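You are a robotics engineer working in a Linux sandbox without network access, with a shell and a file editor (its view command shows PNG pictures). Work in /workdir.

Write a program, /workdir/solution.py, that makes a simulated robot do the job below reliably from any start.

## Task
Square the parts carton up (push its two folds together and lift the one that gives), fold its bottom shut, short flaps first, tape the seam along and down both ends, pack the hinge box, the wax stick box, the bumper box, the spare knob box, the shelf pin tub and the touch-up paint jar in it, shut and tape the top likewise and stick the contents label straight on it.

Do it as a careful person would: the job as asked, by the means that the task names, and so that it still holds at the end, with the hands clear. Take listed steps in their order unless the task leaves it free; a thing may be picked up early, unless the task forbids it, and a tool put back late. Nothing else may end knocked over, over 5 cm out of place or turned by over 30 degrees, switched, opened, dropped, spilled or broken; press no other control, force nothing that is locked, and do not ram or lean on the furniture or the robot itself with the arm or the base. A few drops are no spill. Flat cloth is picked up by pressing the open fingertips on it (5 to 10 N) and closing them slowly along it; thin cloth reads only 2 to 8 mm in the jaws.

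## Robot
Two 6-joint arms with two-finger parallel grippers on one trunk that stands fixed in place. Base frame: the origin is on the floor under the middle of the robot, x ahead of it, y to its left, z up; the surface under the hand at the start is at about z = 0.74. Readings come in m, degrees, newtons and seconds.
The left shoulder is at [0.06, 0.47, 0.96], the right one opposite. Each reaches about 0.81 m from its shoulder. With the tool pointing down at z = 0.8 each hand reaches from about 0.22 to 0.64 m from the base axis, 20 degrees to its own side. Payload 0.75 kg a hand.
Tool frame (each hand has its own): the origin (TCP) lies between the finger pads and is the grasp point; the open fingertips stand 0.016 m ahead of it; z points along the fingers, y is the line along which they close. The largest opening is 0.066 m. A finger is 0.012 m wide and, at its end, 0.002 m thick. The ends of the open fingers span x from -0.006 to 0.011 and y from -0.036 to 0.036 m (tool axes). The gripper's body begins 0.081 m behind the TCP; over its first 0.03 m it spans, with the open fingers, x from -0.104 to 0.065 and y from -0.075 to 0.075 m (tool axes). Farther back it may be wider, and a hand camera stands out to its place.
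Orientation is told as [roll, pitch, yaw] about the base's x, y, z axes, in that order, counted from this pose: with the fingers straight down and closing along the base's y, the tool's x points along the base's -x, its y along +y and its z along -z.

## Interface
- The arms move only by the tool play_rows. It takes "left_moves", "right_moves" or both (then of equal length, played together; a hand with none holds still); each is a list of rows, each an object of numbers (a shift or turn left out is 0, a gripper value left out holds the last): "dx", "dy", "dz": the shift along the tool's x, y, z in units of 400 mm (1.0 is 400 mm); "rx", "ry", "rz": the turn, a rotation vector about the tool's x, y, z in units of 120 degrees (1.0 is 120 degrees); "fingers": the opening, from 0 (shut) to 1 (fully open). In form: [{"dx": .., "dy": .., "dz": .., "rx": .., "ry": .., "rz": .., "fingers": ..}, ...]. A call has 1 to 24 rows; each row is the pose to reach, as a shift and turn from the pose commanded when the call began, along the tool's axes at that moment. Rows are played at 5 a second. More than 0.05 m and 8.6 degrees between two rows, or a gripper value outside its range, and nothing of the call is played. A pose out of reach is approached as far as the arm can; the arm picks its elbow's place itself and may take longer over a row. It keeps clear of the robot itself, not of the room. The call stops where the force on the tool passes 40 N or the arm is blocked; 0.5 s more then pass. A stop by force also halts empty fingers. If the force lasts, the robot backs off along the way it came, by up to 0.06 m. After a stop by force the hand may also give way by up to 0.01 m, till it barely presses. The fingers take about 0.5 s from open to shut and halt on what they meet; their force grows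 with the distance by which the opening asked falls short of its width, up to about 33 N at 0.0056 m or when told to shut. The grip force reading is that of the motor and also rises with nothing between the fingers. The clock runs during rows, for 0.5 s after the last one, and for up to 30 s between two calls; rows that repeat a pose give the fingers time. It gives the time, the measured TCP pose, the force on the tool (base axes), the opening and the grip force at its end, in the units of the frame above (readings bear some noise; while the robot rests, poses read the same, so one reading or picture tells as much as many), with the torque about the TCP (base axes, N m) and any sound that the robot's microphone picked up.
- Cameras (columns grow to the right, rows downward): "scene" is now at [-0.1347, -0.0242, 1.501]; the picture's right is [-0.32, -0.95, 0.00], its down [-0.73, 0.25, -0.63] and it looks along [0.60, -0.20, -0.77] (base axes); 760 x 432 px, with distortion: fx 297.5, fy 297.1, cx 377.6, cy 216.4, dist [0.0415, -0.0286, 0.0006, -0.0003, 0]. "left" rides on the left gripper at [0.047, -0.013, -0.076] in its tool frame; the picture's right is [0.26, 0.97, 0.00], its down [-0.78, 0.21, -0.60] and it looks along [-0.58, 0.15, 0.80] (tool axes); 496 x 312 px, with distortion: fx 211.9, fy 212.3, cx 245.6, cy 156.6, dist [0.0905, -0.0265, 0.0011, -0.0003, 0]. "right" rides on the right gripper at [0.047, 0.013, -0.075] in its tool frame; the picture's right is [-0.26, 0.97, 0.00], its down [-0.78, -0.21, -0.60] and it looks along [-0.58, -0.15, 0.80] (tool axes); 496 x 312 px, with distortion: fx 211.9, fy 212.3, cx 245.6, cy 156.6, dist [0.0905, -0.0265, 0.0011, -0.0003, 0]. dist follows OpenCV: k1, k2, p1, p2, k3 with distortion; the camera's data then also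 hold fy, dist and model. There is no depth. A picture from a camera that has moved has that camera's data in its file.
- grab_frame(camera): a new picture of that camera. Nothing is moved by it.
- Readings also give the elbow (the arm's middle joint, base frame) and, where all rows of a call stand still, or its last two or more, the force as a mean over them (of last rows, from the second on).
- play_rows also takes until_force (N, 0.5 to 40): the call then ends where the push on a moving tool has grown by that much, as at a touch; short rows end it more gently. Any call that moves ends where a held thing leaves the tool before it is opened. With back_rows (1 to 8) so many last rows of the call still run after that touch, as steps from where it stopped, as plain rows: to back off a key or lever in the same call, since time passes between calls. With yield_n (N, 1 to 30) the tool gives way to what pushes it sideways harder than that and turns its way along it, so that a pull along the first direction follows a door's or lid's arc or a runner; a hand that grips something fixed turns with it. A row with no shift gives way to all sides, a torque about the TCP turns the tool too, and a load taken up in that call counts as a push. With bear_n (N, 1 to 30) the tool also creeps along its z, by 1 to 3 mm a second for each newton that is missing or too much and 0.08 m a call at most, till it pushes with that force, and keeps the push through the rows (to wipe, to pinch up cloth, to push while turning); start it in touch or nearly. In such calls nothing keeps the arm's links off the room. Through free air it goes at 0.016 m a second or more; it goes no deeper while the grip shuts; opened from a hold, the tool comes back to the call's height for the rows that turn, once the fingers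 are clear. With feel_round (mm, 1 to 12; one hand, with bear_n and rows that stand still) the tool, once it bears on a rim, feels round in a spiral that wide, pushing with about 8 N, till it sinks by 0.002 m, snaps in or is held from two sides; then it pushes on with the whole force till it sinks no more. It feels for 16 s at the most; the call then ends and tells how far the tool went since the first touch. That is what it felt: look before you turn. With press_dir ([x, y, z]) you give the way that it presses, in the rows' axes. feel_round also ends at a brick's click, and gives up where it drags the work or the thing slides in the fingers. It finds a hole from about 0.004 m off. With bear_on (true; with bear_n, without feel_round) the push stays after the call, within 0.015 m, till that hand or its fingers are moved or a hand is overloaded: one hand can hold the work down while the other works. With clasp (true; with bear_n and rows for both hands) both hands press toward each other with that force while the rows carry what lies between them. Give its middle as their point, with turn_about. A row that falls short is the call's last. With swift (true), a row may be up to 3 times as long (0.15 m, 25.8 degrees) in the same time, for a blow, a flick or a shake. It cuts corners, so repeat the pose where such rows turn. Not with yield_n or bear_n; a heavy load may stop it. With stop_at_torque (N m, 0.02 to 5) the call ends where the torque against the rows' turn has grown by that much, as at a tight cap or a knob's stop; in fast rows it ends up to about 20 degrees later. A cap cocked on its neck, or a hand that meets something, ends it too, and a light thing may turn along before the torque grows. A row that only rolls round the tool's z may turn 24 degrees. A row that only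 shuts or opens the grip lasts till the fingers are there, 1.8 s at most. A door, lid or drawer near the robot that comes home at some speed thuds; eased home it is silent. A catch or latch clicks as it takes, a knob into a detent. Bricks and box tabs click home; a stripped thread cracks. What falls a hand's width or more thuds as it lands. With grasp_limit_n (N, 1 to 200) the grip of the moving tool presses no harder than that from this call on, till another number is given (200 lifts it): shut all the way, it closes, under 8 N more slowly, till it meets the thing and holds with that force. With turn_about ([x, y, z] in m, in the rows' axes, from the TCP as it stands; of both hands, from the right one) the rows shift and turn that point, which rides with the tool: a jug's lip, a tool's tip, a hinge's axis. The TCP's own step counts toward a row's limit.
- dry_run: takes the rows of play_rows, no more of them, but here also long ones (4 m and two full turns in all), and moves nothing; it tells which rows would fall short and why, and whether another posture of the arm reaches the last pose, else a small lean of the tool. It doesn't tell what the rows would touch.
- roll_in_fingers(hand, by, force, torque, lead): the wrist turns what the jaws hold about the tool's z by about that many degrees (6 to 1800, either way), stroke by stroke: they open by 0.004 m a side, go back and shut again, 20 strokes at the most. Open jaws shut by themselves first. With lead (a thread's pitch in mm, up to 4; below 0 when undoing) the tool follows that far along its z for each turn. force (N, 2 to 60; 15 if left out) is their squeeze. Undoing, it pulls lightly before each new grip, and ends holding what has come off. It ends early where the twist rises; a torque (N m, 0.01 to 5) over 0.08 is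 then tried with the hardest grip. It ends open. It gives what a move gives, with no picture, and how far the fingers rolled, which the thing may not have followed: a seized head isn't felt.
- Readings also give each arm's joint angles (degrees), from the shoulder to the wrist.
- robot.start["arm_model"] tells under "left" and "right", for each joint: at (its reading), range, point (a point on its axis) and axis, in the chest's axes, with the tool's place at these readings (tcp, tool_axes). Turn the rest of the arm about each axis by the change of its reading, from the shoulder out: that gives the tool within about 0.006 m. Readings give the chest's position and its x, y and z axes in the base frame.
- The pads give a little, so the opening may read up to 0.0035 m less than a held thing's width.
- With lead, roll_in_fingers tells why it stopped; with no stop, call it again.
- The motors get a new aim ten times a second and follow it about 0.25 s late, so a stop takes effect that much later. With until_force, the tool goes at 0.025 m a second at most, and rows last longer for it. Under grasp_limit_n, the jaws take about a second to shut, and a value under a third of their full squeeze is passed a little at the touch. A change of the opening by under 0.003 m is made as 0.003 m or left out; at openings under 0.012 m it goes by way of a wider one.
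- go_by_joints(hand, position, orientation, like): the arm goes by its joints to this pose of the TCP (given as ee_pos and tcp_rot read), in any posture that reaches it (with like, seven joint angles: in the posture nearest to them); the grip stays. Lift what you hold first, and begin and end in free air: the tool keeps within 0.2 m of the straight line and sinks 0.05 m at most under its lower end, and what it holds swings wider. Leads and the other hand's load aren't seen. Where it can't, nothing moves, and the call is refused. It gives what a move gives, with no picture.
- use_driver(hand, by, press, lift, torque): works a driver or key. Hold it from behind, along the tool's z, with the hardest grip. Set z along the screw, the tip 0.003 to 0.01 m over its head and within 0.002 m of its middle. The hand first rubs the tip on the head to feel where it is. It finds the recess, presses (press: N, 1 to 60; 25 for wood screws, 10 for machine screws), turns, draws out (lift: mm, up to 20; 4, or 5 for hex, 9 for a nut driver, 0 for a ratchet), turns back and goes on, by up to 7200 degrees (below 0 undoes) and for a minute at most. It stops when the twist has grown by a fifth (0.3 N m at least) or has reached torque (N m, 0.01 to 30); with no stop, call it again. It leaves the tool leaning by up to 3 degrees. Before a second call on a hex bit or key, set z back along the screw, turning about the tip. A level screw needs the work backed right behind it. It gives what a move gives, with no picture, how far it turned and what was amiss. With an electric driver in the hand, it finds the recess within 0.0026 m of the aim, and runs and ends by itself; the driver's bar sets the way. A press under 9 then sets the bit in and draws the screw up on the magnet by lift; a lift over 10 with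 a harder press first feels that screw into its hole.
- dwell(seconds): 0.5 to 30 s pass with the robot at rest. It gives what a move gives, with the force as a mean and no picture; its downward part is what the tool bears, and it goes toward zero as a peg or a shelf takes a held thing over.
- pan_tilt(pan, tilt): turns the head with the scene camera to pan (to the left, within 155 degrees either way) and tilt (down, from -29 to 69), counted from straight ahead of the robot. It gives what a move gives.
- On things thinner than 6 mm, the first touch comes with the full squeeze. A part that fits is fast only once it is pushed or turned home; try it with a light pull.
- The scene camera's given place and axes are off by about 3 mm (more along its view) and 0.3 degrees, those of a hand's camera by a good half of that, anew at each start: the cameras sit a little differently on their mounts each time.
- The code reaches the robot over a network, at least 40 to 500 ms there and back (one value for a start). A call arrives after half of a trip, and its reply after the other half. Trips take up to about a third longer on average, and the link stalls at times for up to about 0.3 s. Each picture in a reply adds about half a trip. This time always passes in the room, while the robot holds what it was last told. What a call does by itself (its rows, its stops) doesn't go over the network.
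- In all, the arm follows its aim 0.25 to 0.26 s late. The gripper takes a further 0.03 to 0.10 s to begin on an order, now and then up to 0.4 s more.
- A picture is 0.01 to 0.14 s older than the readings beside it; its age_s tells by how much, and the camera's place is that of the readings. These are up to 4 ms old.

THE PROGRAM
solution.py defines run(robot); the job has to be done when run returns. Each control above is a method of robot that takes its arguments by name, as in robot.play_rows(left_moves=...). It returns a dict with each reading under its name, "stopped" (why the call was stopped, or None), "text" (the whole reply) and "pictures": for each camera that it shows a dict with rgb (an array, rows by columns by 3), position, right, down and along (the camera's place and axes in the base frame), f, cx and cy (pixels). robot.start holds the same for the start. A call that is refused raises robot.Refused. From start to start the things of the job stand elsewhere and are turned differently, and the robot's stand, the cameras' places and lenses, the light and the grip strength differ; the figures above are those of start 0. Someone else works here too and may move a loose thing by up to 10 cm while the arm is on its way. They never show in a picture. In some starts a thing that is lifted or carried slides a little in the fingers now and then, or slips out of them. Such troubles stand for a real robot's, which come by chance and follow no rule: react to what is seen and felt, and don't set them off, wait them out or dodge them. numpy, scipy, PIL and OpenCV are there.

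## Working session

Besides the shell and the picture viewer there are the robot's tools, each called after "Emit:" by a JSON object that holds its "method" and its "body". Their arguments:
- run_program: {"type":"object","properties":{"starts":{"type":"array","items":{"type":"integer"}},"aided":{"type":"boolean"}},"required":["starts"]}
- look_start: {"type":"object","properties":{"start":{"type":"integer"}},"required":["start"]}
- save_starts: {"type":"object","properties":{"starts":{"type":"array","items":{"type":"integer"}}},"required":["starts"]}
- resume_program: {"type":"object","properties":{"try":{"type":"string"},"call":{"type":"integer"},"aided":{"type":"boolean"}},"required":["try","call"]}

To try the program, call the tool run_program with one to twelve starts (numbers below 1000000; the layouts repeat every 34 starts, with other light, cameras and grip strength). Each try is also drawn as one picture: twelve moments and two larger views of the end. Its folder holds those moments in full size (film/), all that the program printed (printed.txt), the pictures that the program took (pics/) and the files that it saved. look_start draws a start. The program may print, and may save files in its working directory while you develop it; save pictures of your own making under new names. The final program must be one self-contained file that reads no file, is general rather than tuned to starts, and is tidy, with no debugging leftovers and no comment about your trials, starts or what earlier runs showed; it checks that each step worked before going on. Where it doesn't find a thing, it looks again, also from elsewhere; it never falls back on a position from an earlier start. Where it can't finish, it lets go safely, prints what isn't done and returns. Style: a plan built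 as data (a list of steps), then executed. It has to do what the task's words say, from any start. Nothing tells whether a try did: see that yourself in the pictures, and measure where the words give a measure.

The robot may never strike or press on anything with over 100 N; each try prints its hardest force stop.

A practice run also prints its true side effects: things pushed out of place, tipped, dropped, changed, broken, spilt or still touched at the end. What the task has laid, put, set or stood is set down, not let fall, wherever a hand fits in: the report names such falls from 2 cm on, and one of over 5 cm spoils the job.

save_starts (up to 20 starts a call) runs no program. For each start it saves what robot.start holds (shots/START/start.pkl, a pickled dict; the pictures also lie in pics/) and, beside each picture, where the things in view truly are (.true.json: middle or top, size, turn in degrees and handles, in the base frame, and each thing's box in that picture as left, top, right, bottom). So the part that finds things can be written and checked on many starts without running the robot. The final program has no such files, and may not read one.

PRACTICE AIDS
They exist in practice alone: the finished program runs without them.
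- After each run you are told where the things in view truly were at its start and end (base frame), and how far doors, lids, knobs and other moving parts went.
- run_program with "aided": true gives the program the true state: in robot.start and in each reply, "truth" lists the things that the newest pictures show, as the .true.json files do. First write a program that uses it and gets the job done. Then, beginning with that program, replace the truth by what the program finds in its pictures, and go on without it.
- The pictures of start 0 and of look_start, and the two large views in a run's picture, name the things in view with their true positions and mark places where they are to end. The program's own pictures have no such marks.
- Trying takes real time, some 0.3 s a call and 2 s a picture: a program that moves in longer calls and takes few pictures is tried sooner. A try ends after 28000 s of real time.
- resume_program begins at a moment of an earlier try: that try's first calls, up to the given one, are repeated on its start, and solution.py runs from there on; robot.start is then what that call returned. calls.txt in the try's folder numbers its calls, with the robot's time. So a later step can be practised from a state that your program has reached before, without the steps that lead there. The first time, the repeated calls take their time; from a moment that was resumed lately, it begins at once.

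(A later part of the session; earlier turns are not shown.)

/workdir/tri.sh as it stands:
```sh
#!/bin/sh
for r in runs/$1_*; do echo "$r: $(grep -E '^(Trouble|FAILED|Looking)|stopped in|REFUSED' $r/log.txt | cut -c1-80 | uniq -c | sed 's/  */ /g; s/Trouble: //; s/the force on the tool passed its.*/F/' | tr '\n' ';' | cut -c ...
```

Emit:
{"method": "run_program", "body": {"starts": [84,70,74,79,86,71,75,69,73,80,82,87], "aided": true}}

```text
start 84: the program ran to its end; ended at 746 s after 368 calls; force stops 5, the hardest at 40 N; side effects: none; picture: runs/090_start84/film.png
truly, at the start (base frame, m): parts carton middle [0.457, -0.281, 0.742], turned -77.0 degrees; hinge box middle [0.361, 0.038, 0.76], turned -163.0 degrees; parts carton inside top [0.413, -0.291, 0.828], turned -77.0 degrees; wax stick box middle [0.367, -0.052, 0.751], turned 31.0 degrees; bumper box middle [0.598, 0.129, 0.75], turned 101.0 degrees; spare knob box middle [0.467, -0.089, 0.76], turned 107.0 degrees; shelf pin tub middle [0.449, 0.09, 0.757], turned 166.0 degrees; touch-up paint jar middle [0.472, 0.001, 0.761], turned 154.0 degrees; contents label middle [0.563, 0.01, 0.815], turned -89.0 degrees; parts carton front bottom flap middle [0.365, -0.301, 0.742], turned to 0.0 degrees (shut 90.0, open 0.0); parts carton left bottom flap middle [0.361, -0.266, 0.749], turned to 0.0 degrees (shut 90.0, open 0.0); parts carton back bottom flap middle [0.402, -0.467, 0.752], turned to 0.0 degrees (shut 90.0, open 0.0); parts carton left wall middle [0.449, -0.247, 0.749], turned to 2.0 degrees (shut 90.0, open 0.0); parts carton back wall middle [0.494, -0.447, 0.752], turned to 178.0 degrees (shut 90.0, open 0.0); parts carton left top flap middle [0.537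, -0.227, 0.749], turned to 0.0 degrees (shut 90.0, open 0.0); parts carton front top flap middle [0.548, -0.261, 0.742], turned to 0.0 degrees (shut 90.0, open 0.0)
truly, at the end (base frame, m): spare knob box middle [0.461, 0.5, 0.76], turned 90.0 degrees; green light lead middle [0.396, 0.22, 0.743]; parts carton right bottom flap middle [0.29, -0.452, 0.745], turned to 0.0 degrees (shut 90.0, open 0.0); red tape gun middle [0.495, -0.664, 0.769], turned 17.0 degrees; parts carton back bottom flap middle [0.286, -0.417, 0.752], turned to 0.0 degrees (shut 90.0, open 0.0); parts carton back wall middle [0.38, -0.418, 0.752], turned to 178.0 degrees (shut 90.0, open 0.0)
truly, parts that move: parts carton front bottom flap turns from 90 (shut) to 0 (open) degrees: 0 at the start, 0 to 0.2 on the way, 0.2 at the end; parts carton left bottom flap turns from 90 (shut) to 0 (open) degrees: 0 at the start, 0 to 0 on the way, 0 at the end; parts carton back bottom flap turns from 90 (shut) to 0 (open) degrees: 0 at the start, 0 to 0 on the way, 0 at the end; parts carton left wall turns from 90 (shut) to 0 (open) degrees: 2 at the start, 2 to 2 on the way, 2 at the end; parts carton back wall turns from 90 (shut) to 0 (open) degrees: 178 at the start, 178 to 178 on the way, 178 at the end; parts carton left top flap turns from 90 (shut) to 0 (open) degrees: 0 at the start, 0 to 0 on the way, 0 at the end; parts carton front top flap turns from 90 (shut) to 0 (open) degrees: 0 at the start, 0 to 0.1 on the way, 0.1 at the end; parts carton right bottom flap turns from 90 (shut) to 0 (open) degrees: -0 at the start, -0 to -0 on the way, 0 at the end
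FAILED square the carton up

start 70: the program ran to its end; ended at 897 s after 372 calls; force stops 5, the hardest at 40 N; side effects: none; picture: runs/090_start70/film.png
truly, at the start (base frame, m): parts carton middle [0.39, -0.347, 0.742], turned -68.0 degrees; hinge box middle [0.29, 0.003, 0.76], turned 63.0 degrees; parts carton inside top [0.349, -0.364, 0.828], turned -68.0 degrees; wax stick box middle [0.263, -0.143, 0.751], turned -90.0 degrees; bumper box middle [0.389, 0.055, 0.75], turned -90.0 degrees; spare knob box middle [0.538, -0.135, 0.76], turned -159.0 degrees; shelf pin tub middle [0.356, -0.123, 0.757], turned -175.0 degrees; touch-up paint jar middle [0.435, -0.099, 0.761], turned 123.0 degrees; contents label middle [0.551, 0.021, 0.815], turned -109.0 degrees; parts carton left bottom flap middle [0.293, -0.349, 0.749], turned to 0.0 degrees (shut 90.0, open 0.0); parts carton front bottom flap middle [0.303, -0.383, 0.742], turned to 0.0 degrees (shut 90.0, open 0.0); blue plug middle [0.456, 0.403, 0.747], turned -90.0 degrees; parts carton left wall middle [0.377, -0.315, 0.749], turned to 2.0 degrees (shut 90.0, open 0.0); blue light lead middle [0.346, 0.355, 0.743]; parts carton left top flap middle [0.46, -0.281, 0.749], turned to 0.0 degrees (shut 90.0, open 0.0); parts carton front top flap middle [0.477, -0.312, 0.742], turned to 0.0 degrees (shut 90.0, open 0.0)
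truly, at the end (base frame, m): spare knob box middle [0.416, 0.455, 0.76], turned 180.0 degrees; parts carton right bottom flap middle [0.291, -0.46, 0.745], turned to 0.1 degrees (shut 90.0, open 0.0); green plug middle [0.456, 0.218, 0.747], turned -90.0 degrees; parts carton back bottom flap middle [0.287, -0.425, 0.752], turned to 0.0 degrees (shut 90.0, open 0.0); green light lead middle [0.346, 0.17, 0.743]; red tape gun middle [0.498, -0.717, 0.769], turned 10.0 degrees; parts carton back wall middle [0.381, -0.424, 0.752], turned to 178.0 degrees (shut 90.0, open 0.0)
truly, parts that move: parts carton left bottom flap turns from 90 (shut) to 0 (open) degrees: 0 at the start, 0 to 0 on the way, 0 at the end; parts carton front bottom flap turns from 90 (shut) to 0 (open) degrees: 0 at the start, 0 to 0.2 on the way, 0.2 at the end; parts carton left wall turns from 90 (shut) to 0 (open) degrees: 2 at the start, 2 to 2 on the way, 2 at the end; parts carton left top flap turns from 90 (shut) to 0 (open) degrees: 0 at the start, 0 to 0 on the way, 0 at the end; parts carton front top flap turns from 90 (shut) to 0 (open) degrees: 0 at the start, 0 to 0.1 on the way, 0.1 at the end; parts carton back bottom flap turns from 90 (shut) to 0 (open) degrees: 0 at the start, 0 to 0 on the way, 0 at the end; parts carton back wall turns from 90 (shut) to 0 (open) degrees: 178 at the start, 178 to 178 on the way, 178 at the end; parts carton back top flap turns from 90 (shut) to 0 (open) degrees: 0 at the start, 0 to 0 on the way, 0 at the end
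FAILED square the carton up

start 74: the program ran to its end; ended at 1890 s after 975 calls; force stops 5, the hardest at 46 N; side effects: none; picture: runs/090_start74/film.png
truly, at the start (base frame, m): hinge box middle [0.341, 0.087, 0.76], turned -66.0 degrees; parts carton inside top [0.488, -0.267, 0.828], turned -110.0 degrees; wax stick box middle [0.333, -0.062, 0.751], turned -92.0 degrees; bumper box middle [0.603, 0.121, 0.75], turned -176.0 degrees; spare knob box middle [0.496, -0.095, 0.76], turned 170.0 degrees; shelf pin tub middle [0.423, 0.069, 0.757], turned 5.0 degrees; touch-up paint jar middle [0.402, -0.037, 0.761], turned 156.0 degrees; contents label middle [0.505, 0.017, 0.815], turned -95.0 degrees; label feeder middle [0.531, 0.014, 0.777], turned -95.0 degrees; green light lead middle [0.396, 0.22, 0.743]; green plug middle [0.506, 0.172, 0.747], turned -90.0 degrees; parts carton left bottom flap middle [0.458, -0.219, 0.749], turned to 0.0 degrees (shut 90.0, open 0.0); parts carton front bottom flap middle [0.442, -0.25, 0.742], turned to 0.0 degrees (shut 90.0, open 0.0); parts carton back bottom flap middle [0.383, -0.409, 0.752], turned to 0.0 degrees (shut 90.0, open 0.0); parts carton left wall middle [0.542, -0.25, 0.749], turned to 2.0 degrees (shut 90.0, open 0.0); green plug middle [0.506, 0.268, 0.747], turned -90.0 degrees
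truly, at the end (base frame, m): parts carton middle [0.438, -0.108, 0.792], turned -72.0 degrees; contents label middle [0.4, -0.122, 0.845], turned -163.0 degrees
truly, parts that move: parts carton left bottom flap turns from 90 (shut) to 0 (open) degrees: 0 at the start, -0.1 to 139.1 on the way, 89.7 at the end; parts carton front bottom flap turns from 90 (shut) to 0 (open) degrees: 0 at the start, 0 to 90.3 on the way, 90 at the end; parts carton back bottom flap turns from 90 (shut) to 0 (open) degrees: 0 at the start, 0 to 90.3 on the way, 90 at the end; parts carton left wall turns from 90 (shut) to 0 (open) degrees: 2 at the start, 2 to 135 on the way, 89.8 at the end; parts carton right bottom flap turns from 90 (shut) to 0 (open) degrees: -0 at the start, -0 to 139.7 on the way, 89.7 at the end; parts carton left top flap turns from 90 (shut) to 0 (open) degrees: 0 at the start, 0 to 138.9 on the way, 90 at the end; parts carton back wall turns from 90 (shut) to 0 (open) degrees: 178 at the start, 45 to 178 on the way, 90.2 at the end; parts carton back top flap turns from 90 (shut) to 0 (open) degrees: 0 at the start, 0 to 90.3 on the way, 89.7 at the end

start 79: the program ran to its end; ended at 1668 s after 847 calls; force stops 0; side effects: none; picture: runs/090_start79/film.png
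truly, at the start (base frame, m): parts carton middle [0.463, -0.179, 0.742], turned -68.0 degrees; hinge box middle [0.357, 0.073, 0.76], turned -64.0 degrees; parts carton inside top [0.421, -0.196, 0.828], turned -68.0 degrees; wax stick box middle [0.376, -0.01, 0.751], turned -3.0 degrees; bumper box middle [0.404, 0.21, 0.75], turned 38.0 degrees; spare knob box middle [0.515, 0.104, 0.76], turned -21.0 degrees; shelf pin tub middle [0.588, 0.246, 0.757], turned -167.0 degrees; touch-up paint jar middle [0.52, 0.017, 0.761], turned 59.0 degrees; contents label middle [0.644, 0.086, 0.815], turned -108.0 degrees; parts carton left bottom flap middle [0.366, -0.18, 0.749], turned to 0.0 degrees (shut 90.0, open 0.0); parts carton front bottom flap middle [0.376, -0.214, 0.742], turned to 0.0 degrees (shut 90.0, open 0.0); parts carton left wall middle [0.449, -0.147, 0.749], turned to 2.0 degrees (shut 90.0, open 0.0); parts carton back bottom flap middle [0.44, -0.372, 0.752], turned to 0.0 degrees (shut 90.0, open 0.0); parts carton left top flap middle [0.533, -0.113, 0.749], turned to 0.0 degrees (shut 90.0, open 0.0); parts carton back wall middle [0.527, -0.336, 0.752], turned to 178.0 degrees (shut 90.0, open 0.0); parts carton front top flap middle [0.55, -0.144, 0.742], turned to 0.0 degrees (shut 90.0, open 0.0)
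truly, at the end (base frame, m): parts carton middle [0.482, -0.085, 0.792], turned -64.0 degrees; contents label middle [0.445, -0.106, 0.845], turned -154.0 degrees; red tape gun middle [0.515, -0.566, 0.769], turned -7.0 degrees
truly, parts that move: parts carton left bottom flap turns from 90 (shut) to 0 (open) degrees: 0 at the start, 0 to 139.1 on the way, 89.7 at the end; parts carton front bottom flap turns from 90 (shut) to 0 (open) degrees: 0 at the start, 0 to 90.3 on the way, 90 at the end; parts carton left wall turns from 90 (shut) to 0 (open) degrees: 2 at the start, 2 to 135 on the way, 89.7 at the end; parts carton back bottom flap turns from 90 (shut) to 0 (open) degrees: 0 at the start, 0 to 90.3 on the way, 90 at the end; parts carton left top flap turns from 90 (shut) to 0 (open) degrees: 0 at the start, 0 to 139.3 on the way, 90 at the end; parts carton back wall turns from 90 (shut) to 0 (open) degrees: 178 at the start, 45 to 178 on the way, 90.3 at the end; parts carton front top flap turns from 90 (shut) to 0 (open) degrees: 0 at the start, -0.8 to 90.3 on the way, 90.3 at the end; parts carton back top flap turns from 90 (shut) to 0 (open) degrees: 0 at the start, -0.2 to 90.3 on the way, 89.8 at the end

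start 86: the program ran to its end; ended at 2270 s after 970 calls; force stops 0; side effects: none; picture: runs/090_start86/film.png
truly, at the start (base frame, m): parts carton middle [0.367, -0.346, 0.742], turned -85.0 degrees; hinge box middle [0.312, -0.042, 0.76], turned -103.0 degrees; parts carton inside top [0.322, -0.35, 0.828], turned -85.0 degrees; wax stick box middle [0.285, -0.137, 0.751], turned -31.0 degrees; bumper box middle [0.46, -0.042, 0.75], turned -130.0 degrees; spare knob box middle [0.375, -0.169, 0.76], turned -50.0 degrees; shelf pin tub middle [0.545, -0.011, 0.757], turned -178.0 degrees; touch-up paint jar middle [0.467, -0.151, 0.761], turned -72.0 degrees; contents label middle [0.568, -0.141, 0.815], turned -99.0 degrees; green plug middle [0.456, 0.072, 0.747], turned -90.0 degrees; green light lead middle [0.346, 0.12, 0.743]; parts carton left bottom flap middle [0.274, -0.32, 0.749], turned to 0.0 degrees (shut 90.0, open 0.0); parts carton front bottom flap middle [0.273, -0.355, 0.742], turned to 0.0 degrees (shut 90.0, open 0.0); parts carton left wall middle [0.364, -0.311, 0.749], turned to 2.0 degrees (shut 90.0, open 0.0); green plug middle [0.456, 0.168, 0.747], turned -90.0 degrees; parts carton back bottom flap middle [0.29, -0.524, 0.752], turned to 0.0 degrees (shut 90.0, open 0.0)
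truly, at the end (base frame, m): parts carton middle [0.449, -0.174, 0.792], turned -66.0 degrees; contents label middle [0.412, -0.195, 0.845], turned -157.0 degrees
truly, parts that move: parts carton left bottom flap turns from 90 (shut) to 0 (open) degrees: 0 at the start, 0 to 139.1 on the way, 89.7 at the end; parts carton front bottom flap turns from 90 (shut) to 0 (open) degrees: 0 at the start, 0 to 90.3 on the way, 90 at the end; parts carton left wall turns from 90 (shut) to 0 (open) degrees: 2 at the start, 2 to 135 on the way, 89.8 at the end; parts carton back bottom flap turns from 90 (shut) to 0 (open) degrees: 0 at the start, 0 to 90.3 on the way, 90 at the end; parts carton back wall turns from 90 (shut) to 0 (open) degrees: 178 at the start, 45 to 178 on the way, 90.2 at the end; parts carton back top flap turns from 90 (shut) to 0 (open) degrees: 0 at the start, 0 to 90.3 on the way, 89.7 at the end; parts carton left top flap turns from 90 (shut) to 0 (open) degrees: 0 at the start, 0 to 138.8 on the way, 90 at the end; parts carton front top flap turns from 90 (shut) to 0 (open) degrees: 0 at the start, -1.4 to 90.3 on the way, 90.3 at the end

start 71: the program ran to its end; ended at 1610 s after 868 calls; force stops 0; side effects: none; picture: runs/090_start71/film.png
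truly, at the start (base frame, m): parts carton middle [0.449, -0.255, 0.742], turned -81.0 degrees; hinge box middle [0.359, 0.121, 0.76], turned 151.0 degrees; parts carton inside top [0.405, -0.262, 0.828], turned -81.0 degrees; wax stick box middle [0.354, -0.054, 0.751], turned -25.0 degrees; bumper box middle [0.462, 0.157, 0.75], turned 173.0 degrees; spare knob box middle [0.498, 0.023, 0.76], turned 178.0 degrees; shelf pin tub middle [0.567, 0.223, 0.757], turned -2.0 degrees; touch-up paint jar middle [0.418, 0.033, 0.761], turned 138.0 degrees; contents label middle [0.576, 0.072, 0.815], turned -94.0 degrees; parts carton left bottom flap middle [0.354, -0.234, 0.749], turned to 0.0 degrees (shut 90.0, open 0.0); parts carton left wall middle [0.443, -0.22, 0.749], turned to 2.0 degrees (shut 90.0, open 0.0); parts carton front bottom flap middle [0.356, -0.269, 0.742], turned to 0.0 degrees (shut 90.0, open 0.0); parts carton left top flap middle [0.532, -0.206, 0.749], turned to 0.0 degrees (shut 90.0, open 0.0); parts carton front top flap middle [0.541, -0.24, 0.742], turned to 0.0 degrees (shut 90.0, open 0.0); parts carton back bottom flap middle [0.382, -0.437, 0.752], turned to 0.0 degrees (shut 90.0, open 0.0); parts carton back wall middle [0.475, -0.423, 0.752], turned to 178.0 degrees (shut 90.0, open 0.0)
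truly, at the end (base frame, m): parts carton middle [0.484, -0.1, 0.792], turned -64.0 degrees; contents label middle [0.445, -0.123, 0.845], turned -155.0 degrees
truly, parts that move: parts carton left bottom flap turns from 90 (shut) to 0 (open) degrees: 0 at the start, 0 to 139.3 on the way, 89.7 at the end; parts carton left wall turns from 90 (shut) to 0 (open) degrees: 2 at the start, 2 to 135 on the way, 89.6 at the end; parts carton front bottom flap turns from 90 (shut) to 0 (open) degrees: 0 at the start, 0 to 90.3 on the way, 90 at the end; parts carton left top flap turns from 90 (shut) to 0 (open) degrees: 0 at the start, 0 to 139.3 on the way, 90 at the end; parts carton front top flap turns from 90 (shut) to 0 (open) degrees: 0 at the start, -1.8 to 90.3 on the way, 90.3 at the end; parts carton back bottom flap turns from 90 (shut) to 0 (open) degrees: 0 at the start, 0 to 90.3 on the way, 90 at the end; parts carton back wall turns from 90 (shut) to 0 (open) degrees: 178 at the start, 45 to 178 on the way, 90.4 at the end; parts carton right bottom flap turns from 90 (shut) to 0 (open) degrees: -0 at the start, -0 to 139.6 on the way, 89.7 at the end

start 75: the program ran to its end; ended at 1635 s after 843 calls; force stops 0; side effects: none; picture: runs/090_start75/film.png
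truly, at the start (base frame, m): hinge box middle [0.346, 0.117, 0.76], turned -99.0 degrees; parts carton inside top [0.476, -0.187, 0.828], turned -102.0 degrees; wax stick box middle [0.365, 0.006, 0.751], turned -98.0 degrees; bumper box middle [0.516, 0.2, 0.75], turned 85.0 degrees; spare knob box middle [0.429, 0.208, 0.76], turned 62.0 degrees; shelf pin tub middle [0.509, 0.083, 0.757], turned -179.0 degrees; touch-up paint jar middle [0.46, 0.001, 0.761], turned -169.0 degrees; contents label middle [0.601, 0.053, 0.815], turned -88.0 degrees; parts carton left bottom flap middle [0.438, -0.143, 0.749], turned to 0.0 degrees (shut 90.0, open 0.0); parts carton front bottom flap middle [0.427, -0.177, 0.742], turned to 0.0 degrees (shut 90.0, open 0.0); parts carton back bottom flap middle [0.392, -0.343, 0.752], turned to 0.0 degrees (shut 90.0, open 0.0); parts carton left wall middle [0.526, -0.162, 0.749], turned to 2.0 degrees (shut 90.0, open 0.0); green light lead middle [0.396, 0.32, 0.743]; parts carton back wall middle [0.484, -0.362, 0.752], turned to 178.0 degrees (shut 90.0, open 0.0); green plug middle [0.506, 0.272, 0.747], turned -90.0 degrees; parts carton left top flap middle [0.614, -0.18, 0.749], turned to 0.0 degrees (shut 90.0, open 0.0)
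truly, at the end (base frame, m): parts carton middle [0.477, -0.093, 0.792], turned -62.0 degrees; contents label middle [0.444, -0.114, 0.845], turned -152.0 degrees; red tape gun middle [0.515, -0.589, 0.769], turned -3.0 degrees
truly, parts that move: parts carton left bottom flap turns from 90 (shut) to 0 (open) degrees: 0 at the start, 0 to 139 on the way, 89.7 at the end; parts carton front bottom flap turns from 90 (shut) to 0 (open) degrees: 0 at the start, 0 to 90.3 on the way, 90 at the end; parts carton back bottom flap turns from 90 (shut) to 0 (open) degrees: 0 at the start, 0 to 90.3 on the way, 90 at the end; parts carton left wall turns from 90 (shut) to 0 (open) degrees: 2 at the start, 2 to 135 on the way, 89.8 at the end; parts carton back wall turns from 90 (shut) to 0 (open) degrees: 178 at the start, 45 to 178 on the way, 90.2 at the end; parts carton left top flap turns from 90 (shut) to 0 (open) degrees: 0 at the start, 0 to 138.9 on the way, 90 at the end; parts carton front top flap turns from 90 (shut) to 0 (open) degrees: 0 at the start, -0.7 to 90.3 on the way, 90.3 at the end; parts carton right bottom flap turns from 90 (shut) to 0 (open) degrees: -0 at the start, -0 to 139.5 on the way, 89.7 at the end

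start 69: the program ran to its end; ended at 1900 s after 966 calls; force stops 0; side effects: none; picture: runs/090_start69/film.png
truly, at the start (base frame, m): parts carton middle [0.466, -0.309, 0.742], turned -62.0 degrees; hinge box middle [0.331, 0.101, 0.76], turned -93.0 degrees; parts carton inside top [0.427, -0.329, 0.828], turned -62.0 degrees; wax stick box middle [0.362, -0.093, 0.751], turned -116.0 degrees; bumper box middle [0.477, 0.041, 0.75], turned -142.0 degrees; spare knob box middle [0.464, -0.087, 0.76], turned 4.0 degrees; shelf pin tub middle [0.549, -0.093, 0.757], turned -83.0 degrees; touch-up paint jar middle [0.561, -0.023, 0.761], turned -80.0 degrees; contents label middle [0.592, 0.083, 0.815], turned -89.0 degrees; parts carton left bottom flap middle [0.37, -0.32, 0.749], turned to 0.0 degrees (shut 90.0, open 0.0); parts carton front bottom flap middle [0.383, -0.353, 0.742], turned to 0.0 degrees (shut 90.0, open 0.0); parts carton left wall middle [0.449, -0.277, 0.749], turned to 2.0 degrees (shut 90.0, open 0.0); green light lead middle [0.396, 0.22, 0.743]; green plug middle [0.506, 0.172, 0.747], turned -90.0 degrees; parts carton back bottom flap middle [0.463, -0.503, 0.752], turned to 0.0 degrees (shut 90.0, open 0.0); parts carton back wall middle [0.546, -0.458, 0.752], turned to 178.0 degrees (shut 90.0, open 0.0)
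truly, at the end (base frame, m): parts carton middle [0.47, -0.082, 0.792], turned -63.0 degrees; contents label middle [0.433, -0.102, 0.845], turned -154.0 degrees; red tape gun middle [0.467, -0.701, 0.769], turned 5.0 degrees
truly, parts that move: parts carton left bottom flap turns from 90 (shut) to 0 (open) degrees: 0 at the start, 0 to 138.8 on the way, 89.7 at the end; parts carton front bottom flap turns from 90 (shut) to 0 (open) degrees: 0 at the start, 0 to 90.3 on the way, 90 at the end; parts carton left wall turns from 90 (shut) to 0 (open) degrees: 2 at the start, 2 to 135 on the way, 89.7 at the end; parts carton back bottom flap turns from 90 (shut) to 0 (open) degrees: 0 at the start, 0 to 90.3 on the way, 90 at the end; parts carton back wall turns from 90 (shut) to 0 (open) degrees: 178 at the start, 45 to 178 on the way, 90.3 at the end; parts carton left top flap turns from 90 (shut) to 0 (open) degrees: 0 at the start, 0 to 139.3 on the way, 90 at the end; parts carton front top flap turns from 90 (shut) to 0 (open) degrees: 0 at the start, -0.3 to 90.3 on the way, 90.3 at the end; parts carton right bottom flap turns from 90 (shut) to 0 (open) degrees: -0 at the start, -0 to 139.5 on the way, 89.7 at the end

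start 73: the program ran to its end; ended at 1826 s after 917 calls; force stops 2, the hardest at 40 N; side effects: none; picture: runs/090_start73/film.png
truly, at the start (base frame, m): parts carton middle [0.435, -0.283, 0.742], turned -98.0 degrees; hinge box middle [0.349, 0.115, 0.76], turned 85.0 degrees; parts carton inside top [0.391, -0.276, 0.828], turned -98.0 degrees; wax stick box middle [0.358, -0.03, 0.751], turned 105.0 degrees; bumper box middle [0.633, 0.079, 0.75], turned 10.0 degrees; spare knob box middle [0.427, -0.01, 0.76], turned 77.0 degrees; shelf pin tub middle [0.508, 0.094, 0.757], turned 37.0 degrees; touch-up paint jar middle [0.442, 0.076, 0.761], turned 1.0 degrees; contents label middle [0.52, -0.04, 0.815], turned -107.0 degrees; parts carton front bottom flap middle [0.342, -0.269, 0.742], turned to 0.0 degrees (shut 90.0, open 0.0); parts carton left wall middle [0.44, -0.248, 0.749], turned to 2.0 degrees (shut 90.0, open 0.0); parts carton back wall middle [0.411, -0.451, 0.752], turned to 178.0 degrees (shut 90.0, open 0.0); parts carton left bottom flap middle [0.351, -0.235, 0.749], turned to 0.0 degrees (shut 90.0, open 0.0); parts carton back bottom flap middle [0.318, -0.438, 0.752], turned to 0.0 degrees (shut 90.0, open 0.0); parts carton front top flap middle [0.528, -0.296, 0.742], turned to 0.0 degrees (shut 90.0, open 0.0); parts carton left top flap middle [0.529, -0.261, 0.749], turned to 0.0 degrees (shut 90.0, open 0.0)
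truly, at the end (base frame, m): parts carton middle [0.441, -0.083, 0.792], turned -64.0 degrees; contents label middle [0.406, -0.104, 0.845], turned -154.0 degrees
truly, parts that move: parts carton front bottom flap turns from 90 (shut) to 0 (open) degrees: 0 at the start, 0 to 90.3 on the way, 90 at the end; parts carton left wall turns from 90 (shut) to 0 (open) degrees: 2 at the start, 2 to 135 on the way, 89.8 at the end; parts carton back wall turns from 90 (shut) to 0 (open) degrees: 178 at the start, 45 to 178 on the way, 90.2 at the end; parts carton left bottom flap turns from 90 (shut) to 0 (open) degrees: 0 at the start, 0 to 139.1 on the way, 89.7 at the end; parts carton back bottom flap turns from 90 (shut) to 0 (open) degrees: 0 at the start, 0 to 90.3 on the way, 90 at the end; parts carton front top flap turns from 90 (shut) to 0 (open) degrees: 0 at the start, -0.4 to 90.3 on the way, 90.3 at the end; parts carton left top flap turns from 90 (shut) to 0 (open) degrees: 0 at the start, 0 to 139.2 on the way, 90 at the end; parts carton back top flap turns from 90 (shut) to 0 (open) degrees: 0 at the start, -0.3 to 90.3 on the way, 89.7 at the end

start 80: the program ran to its end; ended at 1735 s after 911 calls; force stops 2, the hardest at 40 N; side effects: none; picture: runs/090_start80/film.png
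truly, at the start (base frame, m): hinge box middle [0.341, 0.11, 0.76], turned -37.0 degrees; parts carton inside top [0.419, -0.261, 0.828], turned -91.0 degrees; wax stick box middle [0.327, -0.031, 0.751], turned 31.0 degrees; bumper box middle [0.432, 0.086, 0.75], turned -91.0 degrees; spare knob box middle [0.41, -0.013, 0.76], turned 103.0 degrees; shelf pin tub middle [0.502, 0.039, 0.757], turned -79.0 degrees; touch-up paint jar middle [0.543, -0.033, 0.761], turned -77.0 degrees; contents label middle [0.593, 0.068, 0.815], turned -91.0 degrees; parts carton left bottom flap middle [0.374, -0.225, 0.749], turned to 0.0 degrees (shut 90.0, open 0.0); parts carton front bottom flap middle [0.37, -0.26, 0.742], turned to 0.0 degrees (shut 90.0, open 0.0); parts carton left wall middle [0.464, -0.227, 0.749], turned to 2.0 degrees (shut 90.0, open 0.0); parts carton back bottom flap middle [0.367, -0.43, 0.752], turned to 0.0 degrees (shut 90.0, open 0.0); green light lead middle [0.396, 0.22, 0.743]; parts carton left top flap middle [0.554, -0.228, 0.749], turned to 0.0 degrees (shut 90.0, open 0.0); parts carton back wall middle [0.461, -0.432, 0.752], turned to 178.0 degrees (shut 90.0, open 0.0); parts carton front top flap middle [0.557, -0.263, 0.742], turned to 0.0 degrees (shut 90.0, open 0.0)
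truly, at the end (base frame, m): parts carton middle [0.478, -0.095, 0.792], turned -64.0 degrees; contents label middle [0.441, -0.112, 0.845], turned -154.0 degrees; red tape gun middle [0.467, -0.637, 0.769], turned 15.0 degrees
truly, parts that move: parts carton left bottom flap turns from 90 (shut) to 0 (open) degrees: 0 at the start, 0 to 138.7 on the way, 89.7 at the end; parts carton front bottom flap turns from 90 (shut) to 0 (open) degrees: 0 at the start, 0 to 90.3 on the way, 90 at the end; parts carton left wall turns from 90 (shut) to 0 (open) degrees: 2 at the start, 2 to 135 on the way, 89.7 at the end; parts carton back bottom flap turns from 90 (shut) to 0 (open) degrees: 0 at the start, 0 to 90.3 on the way, 90 at the end; parts carton left top flap turns from 90 (shut) to 0 (open) degrees: 0 at the start, 0 to 138.9 on the way, 90 at the end; parts carton back wall turns from 90 (shut) to 0 (open) degrees: 178 at the start, 45 to 178 on the way, 90.3 at the end; parts carton front top flap turns from 90 (shut) to 0 (open) degrees: 0 at the start, -1.5 to 90.3 on the way, 90.3 at the end; parts carton back top flap turns from 90 (shut) to 0 (open) degrees: 0 at the start, 0 to 90.3 on the way, 89.8 at the end

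start 82: the program ran to its end; ended at 1755 s after 887 calls; force stops 0; side effects: none; picture: runs/090_start82/film.png
truly, at the start (base frame, m): parts carton middle [0.436, -0.301, 0.742], turned -95.0 degrees; hinge box middle [0.417, 0.049, 0.76], turned -104.0 degrees; parts carton inside top [0.391, -0.297, 0.828], turned -95.0 degrees; wax stick box middle [0.515, -0.062, 0.751], turned 160.0 degrees; bumper box middle [0.374, 0.136, 0.75], turned -6.0 degrees; spare knob box middle [0.42, -0.045, 0.76], turned -89.0 degrees; shelf pin tub middle [0.336, 0.02, 0.757], turned -44.0 degrees; touch-up paint jar middle [0.506, 0.038, 0.761], turned -109.0 degrees; contents label middle [0.588, 0.047, 0.815], turned -94.0 degrees; parts carton left bottom flap middle [0.349, -0.258, 0.749], turned to 0.0 degrees (shut 90.0, open 0.0); parts carton left wall middle [0.439, -0.266, 0.749], turned to 2.0 degrees (shut 90.0, open 0.0); parts carton front bottom flap middle [0.342, -0.293, 0.742], turned to 0.0 degrees (shut 90.0, open 0.0); parts carton left top flap middle [0.528, -0.273, 0.749], turned to 0.0 degrees (shut 90.0, open 0.0); parts carton front top flap middle [0.529, -0.309, 0.742], turned to 0.0 degrees (shut 90.0, open 0.0); green light lead middle [0.396, 0.22, 0.743]; green plug middle [0.506, 0.172, 0.747], turned -90.0 degrees
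truly, at the end (base frame, m): parts carton middle [0.467, -0.07, 0.792], turned -58.0 degrees; contents label middle [0.434, -0.096, 0.845], turned -148.0 degrees
truly, parts that move: parts carton left bottom flap turns from 90 (shut) to 0 (open) degrees: 0 at the start, 0 to 139.1 on the way, 89.7 at the end; parts carton left wall turns from 90 (shut) to 0 (open) degrees: 2 at the start, 2 to 135 on the way, 89.7 at the end; parts carton front bottom flap turns from 90 (shut) to 0 (open) degrees: 0 at the start, 0 to 90.3 on the way, 90 at the end; parts carton left top flap turns from 90 (shut) to 0 (open) degrees: 0 at the start, 0 to 138.9 on the way, 90 at the end; parts carton front top flap turns from 90 (shut) to 0 (open) degrees: 0 at the start, -0.4 to 90.3 on the way, 90.3 at the end; parts carton back bottom flap turns from 90 (shut) to 0 (open) degrees: 0 at the start, 0 to 90.3 on the way, 90 at the end; parts carton back wall turns from 90 (shut) to 0 (open) degrees: 178 at the start, 45 to 178 on the way, 90.3 at the end; parts carton back top flap turns from 90 (shut) to 0 (open) degrees: 0 at the start, 0 to 90.3 on the way, 89.8 at the end

start 87: the program ran to its end; ended at 1488 s after 815 calls; force stops 0; side effects: none; picture: runs/090_start87/film.png
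truly, at the start (base frame, m): parts carton middle [0.409, -0.161, 0.742], turned -89.0 degrees; hinge box middle [0.349, 0.135, 0.76], turned 8.0 degrees; parts carton inside top [0.364, -0.162, 0.828], turned -89.0 degrees; wax stick box middle [0.392, 0.019, 0.751], turned 49.0 degrees; bumper box middle [0.605, 0.265, 0.75], turned -19.0 degrees; spare knob box middle [0.433, 0.163, 0.76], turned -79.0 degrees; shelf pin tub middle [0.525, 0.179, 0.757], turned 83.0 degrees; touch-up paint jar middle [0.486, 0.052, 0.761], turned -14.0 degrees; contents label middle [0.599, 0.057, 0.815], turned -80.0 degrees; parts carton left wall middle [0.408, -0.126, 0.749], turned to 2.0 degrees (shut 90.0, open 0.0); parts carton left bottom flap middle [0.318, -0.127, 0.749], turned to 0.0 degrees (shut 90.0, open 0.0); parts carton front bottom flap middle [0.315, -0.162, 0.742], turned to 0.0 degrees (shut 90.0, open 0.0); parts carton left top flap middle [0.498, -0.125, 0.749], turned to 0.0 degrees (shut 90.0, open 0.0); parts carton front top flap middle [0.503, -0.16, 0.742], turned to 0.0 degrees (shut 90.0, open 0.0); parts carton back wall middle [0.411, -0.331, 0.752], turned to 178.0 degrees (shut 90.0, open 0.0); parts carton back bottom flap middle [0.317, -0.332, 0.752], turned to 0.0 degrees (shut 90.0, open 0.0)
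truly, at the end (base frame, m): parts carton middle [0.48, -0.083, 0.792], turned -63.0 degrees; contents label middle [0.443, -0.102, 0.845], turned -153.0 degrees; red tape gun middle [0.522, -0.551, 0.769], turned -12.0 degrees
truly, parts that move: parts carton left wall turns from 90 (shut) to 0 (open) degrees: 2 at the start, 2 to 135 on the way, 89.8 at the end; parts carton left bottom flap turns from 90 (shut) to 0 (open) degrees: 0 at the start, 0 to 139.3 on the way, 89.7 at the end; parts carton front bottom flap turns from 90 (shut) to 0 (open) degrees: 0 at the start, 0 to 90.3 on the way, 90 at the end; parts carton left top flap turns from 90 (shut) to 0 (open) degrees: 0 at the start, 0 to 139 on the way, 90 at the end; parts carton front top flap turns from 90 (shut) to 0 (open) degrees: 0 at the start, -0.7 to 90.3 on the way, 90.3 at the end; parts carton back wall turns from 90 (shut) to 0 (open) degrees: 178 at the start, 45 to 178 on the way, 90.2 at the end; parts carton back bottom flap turns from 90 (shut) to 0 (open) degrees: 0 at the start, 0 to 90.3 on the way, 90 at the end; parts carton back top flap turns from 90 (shut) to 0 (open) degrees: 0 at the start, -0.2 to 90.3 on the way, 89.8 at the end
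```

```bash
cd /workdir; ./tri.sh 090; awk '/== 8 /,0' runs/090_start84/log.txt | cut -c1-200 | head -70
```

```text
runs/090_start69:  1 >> REFUSED 605 go_by_joints it found no way there; nothing moved [ 48. -8. ;
runs/090_start70:  1 >> 276 ['stopped in row 5 (left hand): F; 1 the hands do not bear on the carton's folds; 1 >> 296 ['stopped in row 6 (left hand): F; 1 the hands do not bear on the carton's folds; 1 >> 322 ['stopped in row 4 (left hand): F; 1 the hands do not bear on the carton's folds; 1 >> 342 ['stopped in row 6 (left hand): F; 1 the hands do not bear on the carton's folds; 1 >> 363 ['stopped in row 6 (left hand): F; 1 the hands do not be
runs/090_start71: 
runs/090_start73:  1 >> 260 ['stopped in row 7 (left hand): F; 1 the hands do not bear on the carton's folds; 1 >> 287 ['stopped in row 5 (left hand): F; 1 the hands do not bear on the carton's folds;
runs/090_start74:  1 >> 255 ['stopped in row 15 (right hand): F; 1 >> 269 ['stopped in row 5 (left hand): F; 1 the hands do not bear on the carton's folds; 1 >> 296 ['stopped in row 4 (left hand): F; 1 the hands do not bear on the carton's folds; 1 >> 318 ['stopped in row 6 (left hand): F; 1 the hands do not bear on the carton's folds; 1 >> 345 ['stopped in row 7 (left hand): F; 1 the hands do not bear on the carton's folds;
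runs/090_start75:  1 >> REFUSED 188 go_by_joints it found no way there; nothing moved [ -20. 13.;
runs/090_start79: 
runs/090_start80:  1 >> REFUSED 170 go_by_joints it found no way there; nothing moved [ -27. 12.; 1 >> 501 ['stopped in row 5 (left hand): F; 1 >> 503 ['stopped in row 1 (left hand): F; 1 the bumper box is not in the carton;
runs/090_start82:  1 >> REFUSED 147 go_by_joints it found no way there; nothing moved [ -26. 10.;
runs/090_start84:  1 >> REFUSED 174 go_by_joints it found no way there; nothing moved [ -21. 10.; 1 >> 272 ['stopped in row 4 (left hand): F; 1 the hands do not bear on the carton's folds; 1 >> 291 ['stopped in row 6 (left hand): F; 1 the hands do not bear on the carton's folds; 1 >> 312 ['stopped in row 7 (left hand): F; 1 the hands do not bear on the carton's folds; 1 >> 332 ['stopped in row 6 (left hand): F; 1 the hands do not bear on the ca
runs/090_start86:  1 >> REFUSED 112 go_by_joints it found no way there; nothing moved [-26. -2. ;
runs/090_start87:  1 >> REFUSED 678 go_by_joints it found no way there; nothing moved [ -3. 9. ;
== 8 square the carton up t=436 real 499
  best 0.0114 41
  goal [ 0.378 -0.335  0.74 ] -90
#247 see flat carton at [ 0.474 -0.367] -77.4 [0.51 1.  ]
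#248 see flat carton at [ 0.474 -0.367] -77.4 [0.51 1.  ]
#250 see flat carton at [ 0.474 -0.367] -77.5 err [-1. -3.] [0.51 1.  ]
#254 see flat carton at [ 0.382 -0.334] -85.8 err [-0. -2.] [0.44 0.99]
#255 see flat carton at [ 0.382 -0.334] -85.8 err [-0. -2.] [0.44 0.99]
#257 see flat carton at [ 0.382 -0.334] -85.8 err [-0. -2.] [0.44 0.97]
#260 see flat carton at [ 0.381 -0.334] -88.4 err [-1. -2.] [0.43 0.99]
#261 see flat carton at [ 0.381 -0.334] -88.4 err [-1. -2.] [0.43 0.99]
#267 see flat carton at [ 0.381 -0.334] -88.4 err [-1. -2.] [0.45 0.99]
   >> 272 ['stopped in row 4 (left hand): the force on the tool passed its limit at 40 N (the readings are from after the stop); the commanded pose is now the mea']
#272  l p[ 0.385 -0.113  0.756] e[ 0. -0. -0.] dq[0. 0. 0. 0. 0. 0.] F[ 3. -5. -2.] o0.0
#272  r p[ 0.366 -0.548  0.77 ] e[0. 0. 0.] dq[0. 0. 0. 0. 0. 0.] F[-6.  5.  3.] o0.0659
#272  C[0.381, -0.25, 0.742] y-89 t0 lw=2 
Trouble: the hands do not bear on the carton's folds
#278 see hinge box [ 2. -2.] 4 [0.74 0.95]
#278 see wax stick box [1. 0.] 1 [0.73 0.78]
#278 see bumper box [2. 1.] 1 [0.54 0.76]
#278 see spare knob box [ 1. -0.] 57 [0.68 0.85]
#278 see shelf pin tub [ 0. -2.] 0 [0.75 0.95]
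#278 see touch-up paint jar [-2. -3.] 0 [0.94 0.92]
  best 0.0114 41
  goal [ 0.378 -0.335  0.74 ] -90
#281 see flat carton at [ 0.382 -0.336] -88.7 [0.45 0.98]
#282 see flat carton at [ 0.381 -0.336] -88.7 [0.46 0.98]
#285 see flat carton at [ 0.381 -0.336] -88.8 err [-1. -1.] [0.45 0.96]
   >> 291 ['stopped in row 6 (left hand): the force on the tool passed its limit at 40 N (the readings are from after the stop); the commanded pose is now the mea']
#291  l p[ 0.39  -0.119  0.753] e[ 0. -0.  0.] dq[0. 0. 0. 0. 0. 0.] F[ 6. -8.  1.] o0.0
#291  r p[ 0.363 -0.545  0.769] e[ 0.  0. -0.] dq[0. 0. 0. 0. 0. 0.] F[-5.  3.  1.] o0.0659
#291  C[0.38, -0.252, 0.742] y-89 t0 lw=2 
Trouble: the hands do not bear on the carton's folds
#297 see hinge box [ 2. -1.] 4 [0.79 0.94]
#297 see wax stick box [1. 0.] 1 [0.76 0.78]
#297 see bumper box [2. 1.] 0 [0.54 0.76]
#297 see spare knob box [2. 0.] 17 [0.74 0.86]
#297 see shelf pin tub [-0. -2.] 0 [0.72 0.95]
#297 see touch-up paint jar [-2. -2.] 0 [0.95 0.92]
  best 0.0114 41
  goal [ 0.378 -0.335  0.74 ] -90
#300 see flat carton at [ 0.381 -0.339] -88.6 [0.45 0.98]
#301 see flat carton at [ 0.381 -0.339] -88.6 [0.46 0.98]
#305 see flat carton at [ 0.381 -0.339] -88.7 err [-1. -2.] [0.45 0.98]
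   >> 312 ['stopped in row 7 (left hand): the force on the tool passed its limit at 40 N (the readings are from after the stop); the commanded pose is now the mea']
#312  l p[ 0.389 -0.121  0.753] e[0. 0. 0.] dq[0. 0. 0. 0. 0. 0.] F[-6.  8.  4.] o0.0
#312  r p[ 0.364 -0.546  0.769] e[0. 0. 0.] dq[0. 0. 0. 0. 0. 0.] F[-4.  2. -0.] o0.0659
#312  C[0.38, -0.254, 0.742] y-89 t0 lw=2 
Trouble: the hands do not bear on the carton's folds
#319 see hinge box [ 2. -2.] 4 [0.85 0.94]
#319 see wax stick box [1. 0.] 1 [0.76 0.78]
#319 see bumper box [2. 1.] 1 [0.54 0.76]
#319 see spare knob box [1. 0.] 11 [0.74 0.85]
#319 see shelf pin tub [ 0. -2.] 0 [0.72 0.95]
#319 see touch-up paint jar [-2. -2.] 0 [0.94 0.92]
  best 0.0114 41
  goal [ 0.378 -0.335  0.74 ] -90
#322 see flat carton at [ 0.382 -0.341] -88.6 [0.46 0.93]
#323 see flat carton at [ 0.382 -0.341] -88.6 [0.46 0.92]
#327 see flat carton at [ 0.382 -0.342] -88.7 err [-1. -3.] [0.46 0.94]
   >> 332 ['stopped in row 6 (left hand): the force on the tool passed its limit at 40 N (the readings are from after the stop); the commanded pose is now the mea']
#332  l p[ 0.39  -0.125  0.753] e[ 0.  0. -0.] dq[0. 0. 0. 0. 0. 0.] F[-11.  21.  14.] o0.0
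#332  r p[ 0.366 -0.55   0.769] e[ 0.  0. -0.] dq[0. 0. 0. 0. 0. 0.] F[-4.  0.  0.] o0.0659
#332  C[0.38, -0.258, 0.742] y-88 t0 lw=2 
Trouble: the hands do not bear on the carton's folds
#339 see hinge box [ 2. -1.] 4 [0.74 0.95]
#339 see wax stick box [1. 0.] 1 [0.72 0.78]
#339 see bumper box [2. 1.] 1 [0.54 0.76]
#339 see spare knob box [2. 1.] 12 [0.73 0.85]
#339 see shelf pin tub [ 0. -2.] 0 [0.77 0.96]
```

```bash
cd /workdir && for f in runs/08[89]_*/log.txt runs/090_*/log.txt; do echo $(echo $f | cut -d/ -f2) $(awk '/== 8 /,/== 9 /' $f | grep -E "^  goal|  l p\[|stopped" | head -4 | sed 's/.*stopped in.*/STOP/; s/dq\[[^]]*\]//; s/ o0.*//; s/^#[0-9]* //' | tr '\n' ' ' | cut -c1-170); done
```

```text
088_start34 goal [ 0.378 -0.305 0.74 ] -90 STOP l p[ 0.396 -0.093 0.756] e[5. 5. 5.] F[-4. 12. 9.] goal [ 0.378 -0.305 0.74 ] -90
088_start35 goal [ 0.39 -0.305 0.74 ] -90 l p[ 0.397 -0.09 0.752] e[8. 7. 1.] F[-1. 11. 8.]
088_start36 goal [ 0.378 -0.335 0.74 ] -90 STOP l p[ 0.387 -0.12 0.753] e[7. 5. 2.] F[-1. 10. 10.]
088_start37 goal [ 0.39 -0.305 0.74 ] -90 l p[ 0.404 -0.089 0.752] e[10. 7. 1.] F[-2. 10. 6.]
088_start38 goal [ 0.378 -0.305 0.74 ] -90 l p[ 0.397 -0.091 0.751] e[8. 7. 0.] F[-4. 12. 8.]
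088_start39 goal [ 0.354 -0.365 0.74 ] -84 goal [ 0.354 -0.365 0.74 ] -84 goal [ 0.354 -0.365 0.74 ] -84 goal [ 0.354 -0.365 0.74 ] -84
088_start40 goal [ 0.378 -0.35 0.74 ] -84 l p[ 0.379 -0.134 0.751] e[6. 6. 0.] F[-0. 6. 6.]
088_start41 goal [ 0.354 -0.305 0.74 ] -96 l p[ 0.389 -0.09 0.752] e[11. 7. 1.] F[-3. 12. 10.]
088_start43 goal [ 0.39 -0.245 0.74 ] -90 l p[ 0.396 -0.031 0.752] e[9. 8. 1.] F[-4. 12. 13.]
088_start45 goal [ 0.354 -0.305 0.74 ] -96 STOP l p[ 0.394 -0.09 0.752] e[12. 8. 1.] F[-4. 17. 9.]
088_start51 goal [ 0.39 -0.305 0.74 ] -90 l p[ 0.417 -0.089 0.752] e[8. 7. 1.] F[2. 8. 5.]
088_start53 goal [ 0.354 -0.305 0.74 ] -96 l p[ 0.398 -0.083 0.752] e[12. 8. 1.] F[-1. 12. 8.]
089_start34 goal [ 0.378 -0.305 0.74 ] -90 l p[ 0.397 -0.089 0.751] e[7. 7. 0.] F[-0. 10. 10.]
089_start39 goal [ 0.354 -0.365 0.74 ] -84 l p[ 0.352 -0.152 0.753] e[6. 5. 2.] F[-6. 19. 10.]
089_start42 goal [ 0.378 -0.305 0.74 ] -90 l p[ 0.386 -0.088 0.752] e[7. 6. 1.] F[-6. 15. 10.]
089_start43 goal [ 0.39 -0.245 0.74 ] -90 l p[ 0.408 -0.028 0.752] e[10. 9. 1.] F[-5. 14. 11.]
089_start44 goal [ 0.39 -0.305 0.74 ] -90 l p[ 0.414 -0.09 0.752] e[10. 8. 1.] F[3. 7. 5.]
089_start46 goal [ 0.378 -0.305 0.74 ] -90 l p[ 0.398 -0.089 0.752] e[8. 8. 1.] F[3. 8. 7.]
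089_start47 goal [ 0.378 -0.305 0.74 ] -90 l p[ 0.4 -0.091 0.752] e[6. 7. 1.] F[-1. 9. 6.]
089_start48 goal [ 0.39 -0.305 0.74 ] -90 l p[ 0.414 -0.092 0.752] e[8. 7. 2.] F[-1. 10. 8.]
089_start49 goal [ 0.39 -0.26 0.74] -90 l p[ 0.409 -0.038 0.752] e[8. 9. 1.] F[-1. 10. 11.]
089_start50 goal [ 0.378 -0.335 0.74 ] -90 l p[ 0.393 -0.118 0.752] e[8. 7. 1.] F[-6. 20. 12.]
089_start51 goal [ 0.39 -0.305 0.74 ] -90 l p[ 0.418 -0.091 0.752] e[10. 8. 1.] F[-6. 14. 10.]
089_start52 goal [ 0.366 -0.305 0.74 ] -90 l p[ 0.382 -0.091 0.752] e[8. 6. 2.] F[-4. 13. 10.]
090_start69 goal [ 0.39 -0.305 0.74 ] -90 l p[ 0.409 -0.089 0.752] e[9. 8. 1.] F[2. 6. 5.]
090_start70 goal [ 0.378 -0.335 0.74 ] -90 STOP l p[ 0.388 -0.115 0.753] e[-0. 0. -0.] F[ 8. -11. -1.] goal [ 0.378 -0.335 0.74 ] -90
090_start71 goal [ 0.39 -0.305 0.74 ] -90 l p[ 0.397 -0.088 0.752] e[8. 8. 1.] F[ 0. 10. 8.]
090_start73 goal [ 0.354 -0.365 0.74 ] -84 STOP l p[ 0.348 -0.153 0.753] e[ 0. 0. -0.] F[ 3. -7. 1.] goal [ 0.354 -0.365 0.74 ] -84
090_start74 goal [ 0.378 -0.35 0.74 ] -84 STOP STOP l p[ 0.384 -0.133 0.753] e[0. 0. 0.] F[ 6. -8. 0.]
090_start75 goal [ 0.354 -0.305 0.74 ] -96 l p[ 0.399 -0.091 0.752] e[11. 9. 1.] F[ 0. 11. 10.]
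090_start79 goal [ 0.354 -0.305 0.74 ] -96 l p[ 0.401 -0.09 0.752] e[12. 9. 1.] F[1. 9. 6.]
090_start80 goal [ 0.378 -0.305 0.74 ] -90 l p[ 0.4 -0.089 0.752] e[9. 8. 1.] F[2. 7. 9.]
090_start82 goal [ 0.39 -0.305 0.74 ] -90 l p[ 0.41 -0.091 0.753] e[6. 8. 2.] F[-6. 15. 9.]
090_start84 goal [ 0.378 -0.335 0.74 ] -90 STOP l p[ 0.385 -0.113 0.756] e[ 0. -0. -0.] F[ 3. -5. -2.] goal [ 0.378 -0.335 0.74 ] -90
090_start86 goal [ 0.366 -0.305 0.74 ] -90 l p[ 0.39 -0.092 0.753] e[10. 6. 2.] F[ 1. 9. 10.]
090_start87 goal [ 0.354 -0.305 0.74 ] -96 l p[ 0.399 -0.085 0.751] e[11. 9. 0.] F[-5. 14. 9.]
```

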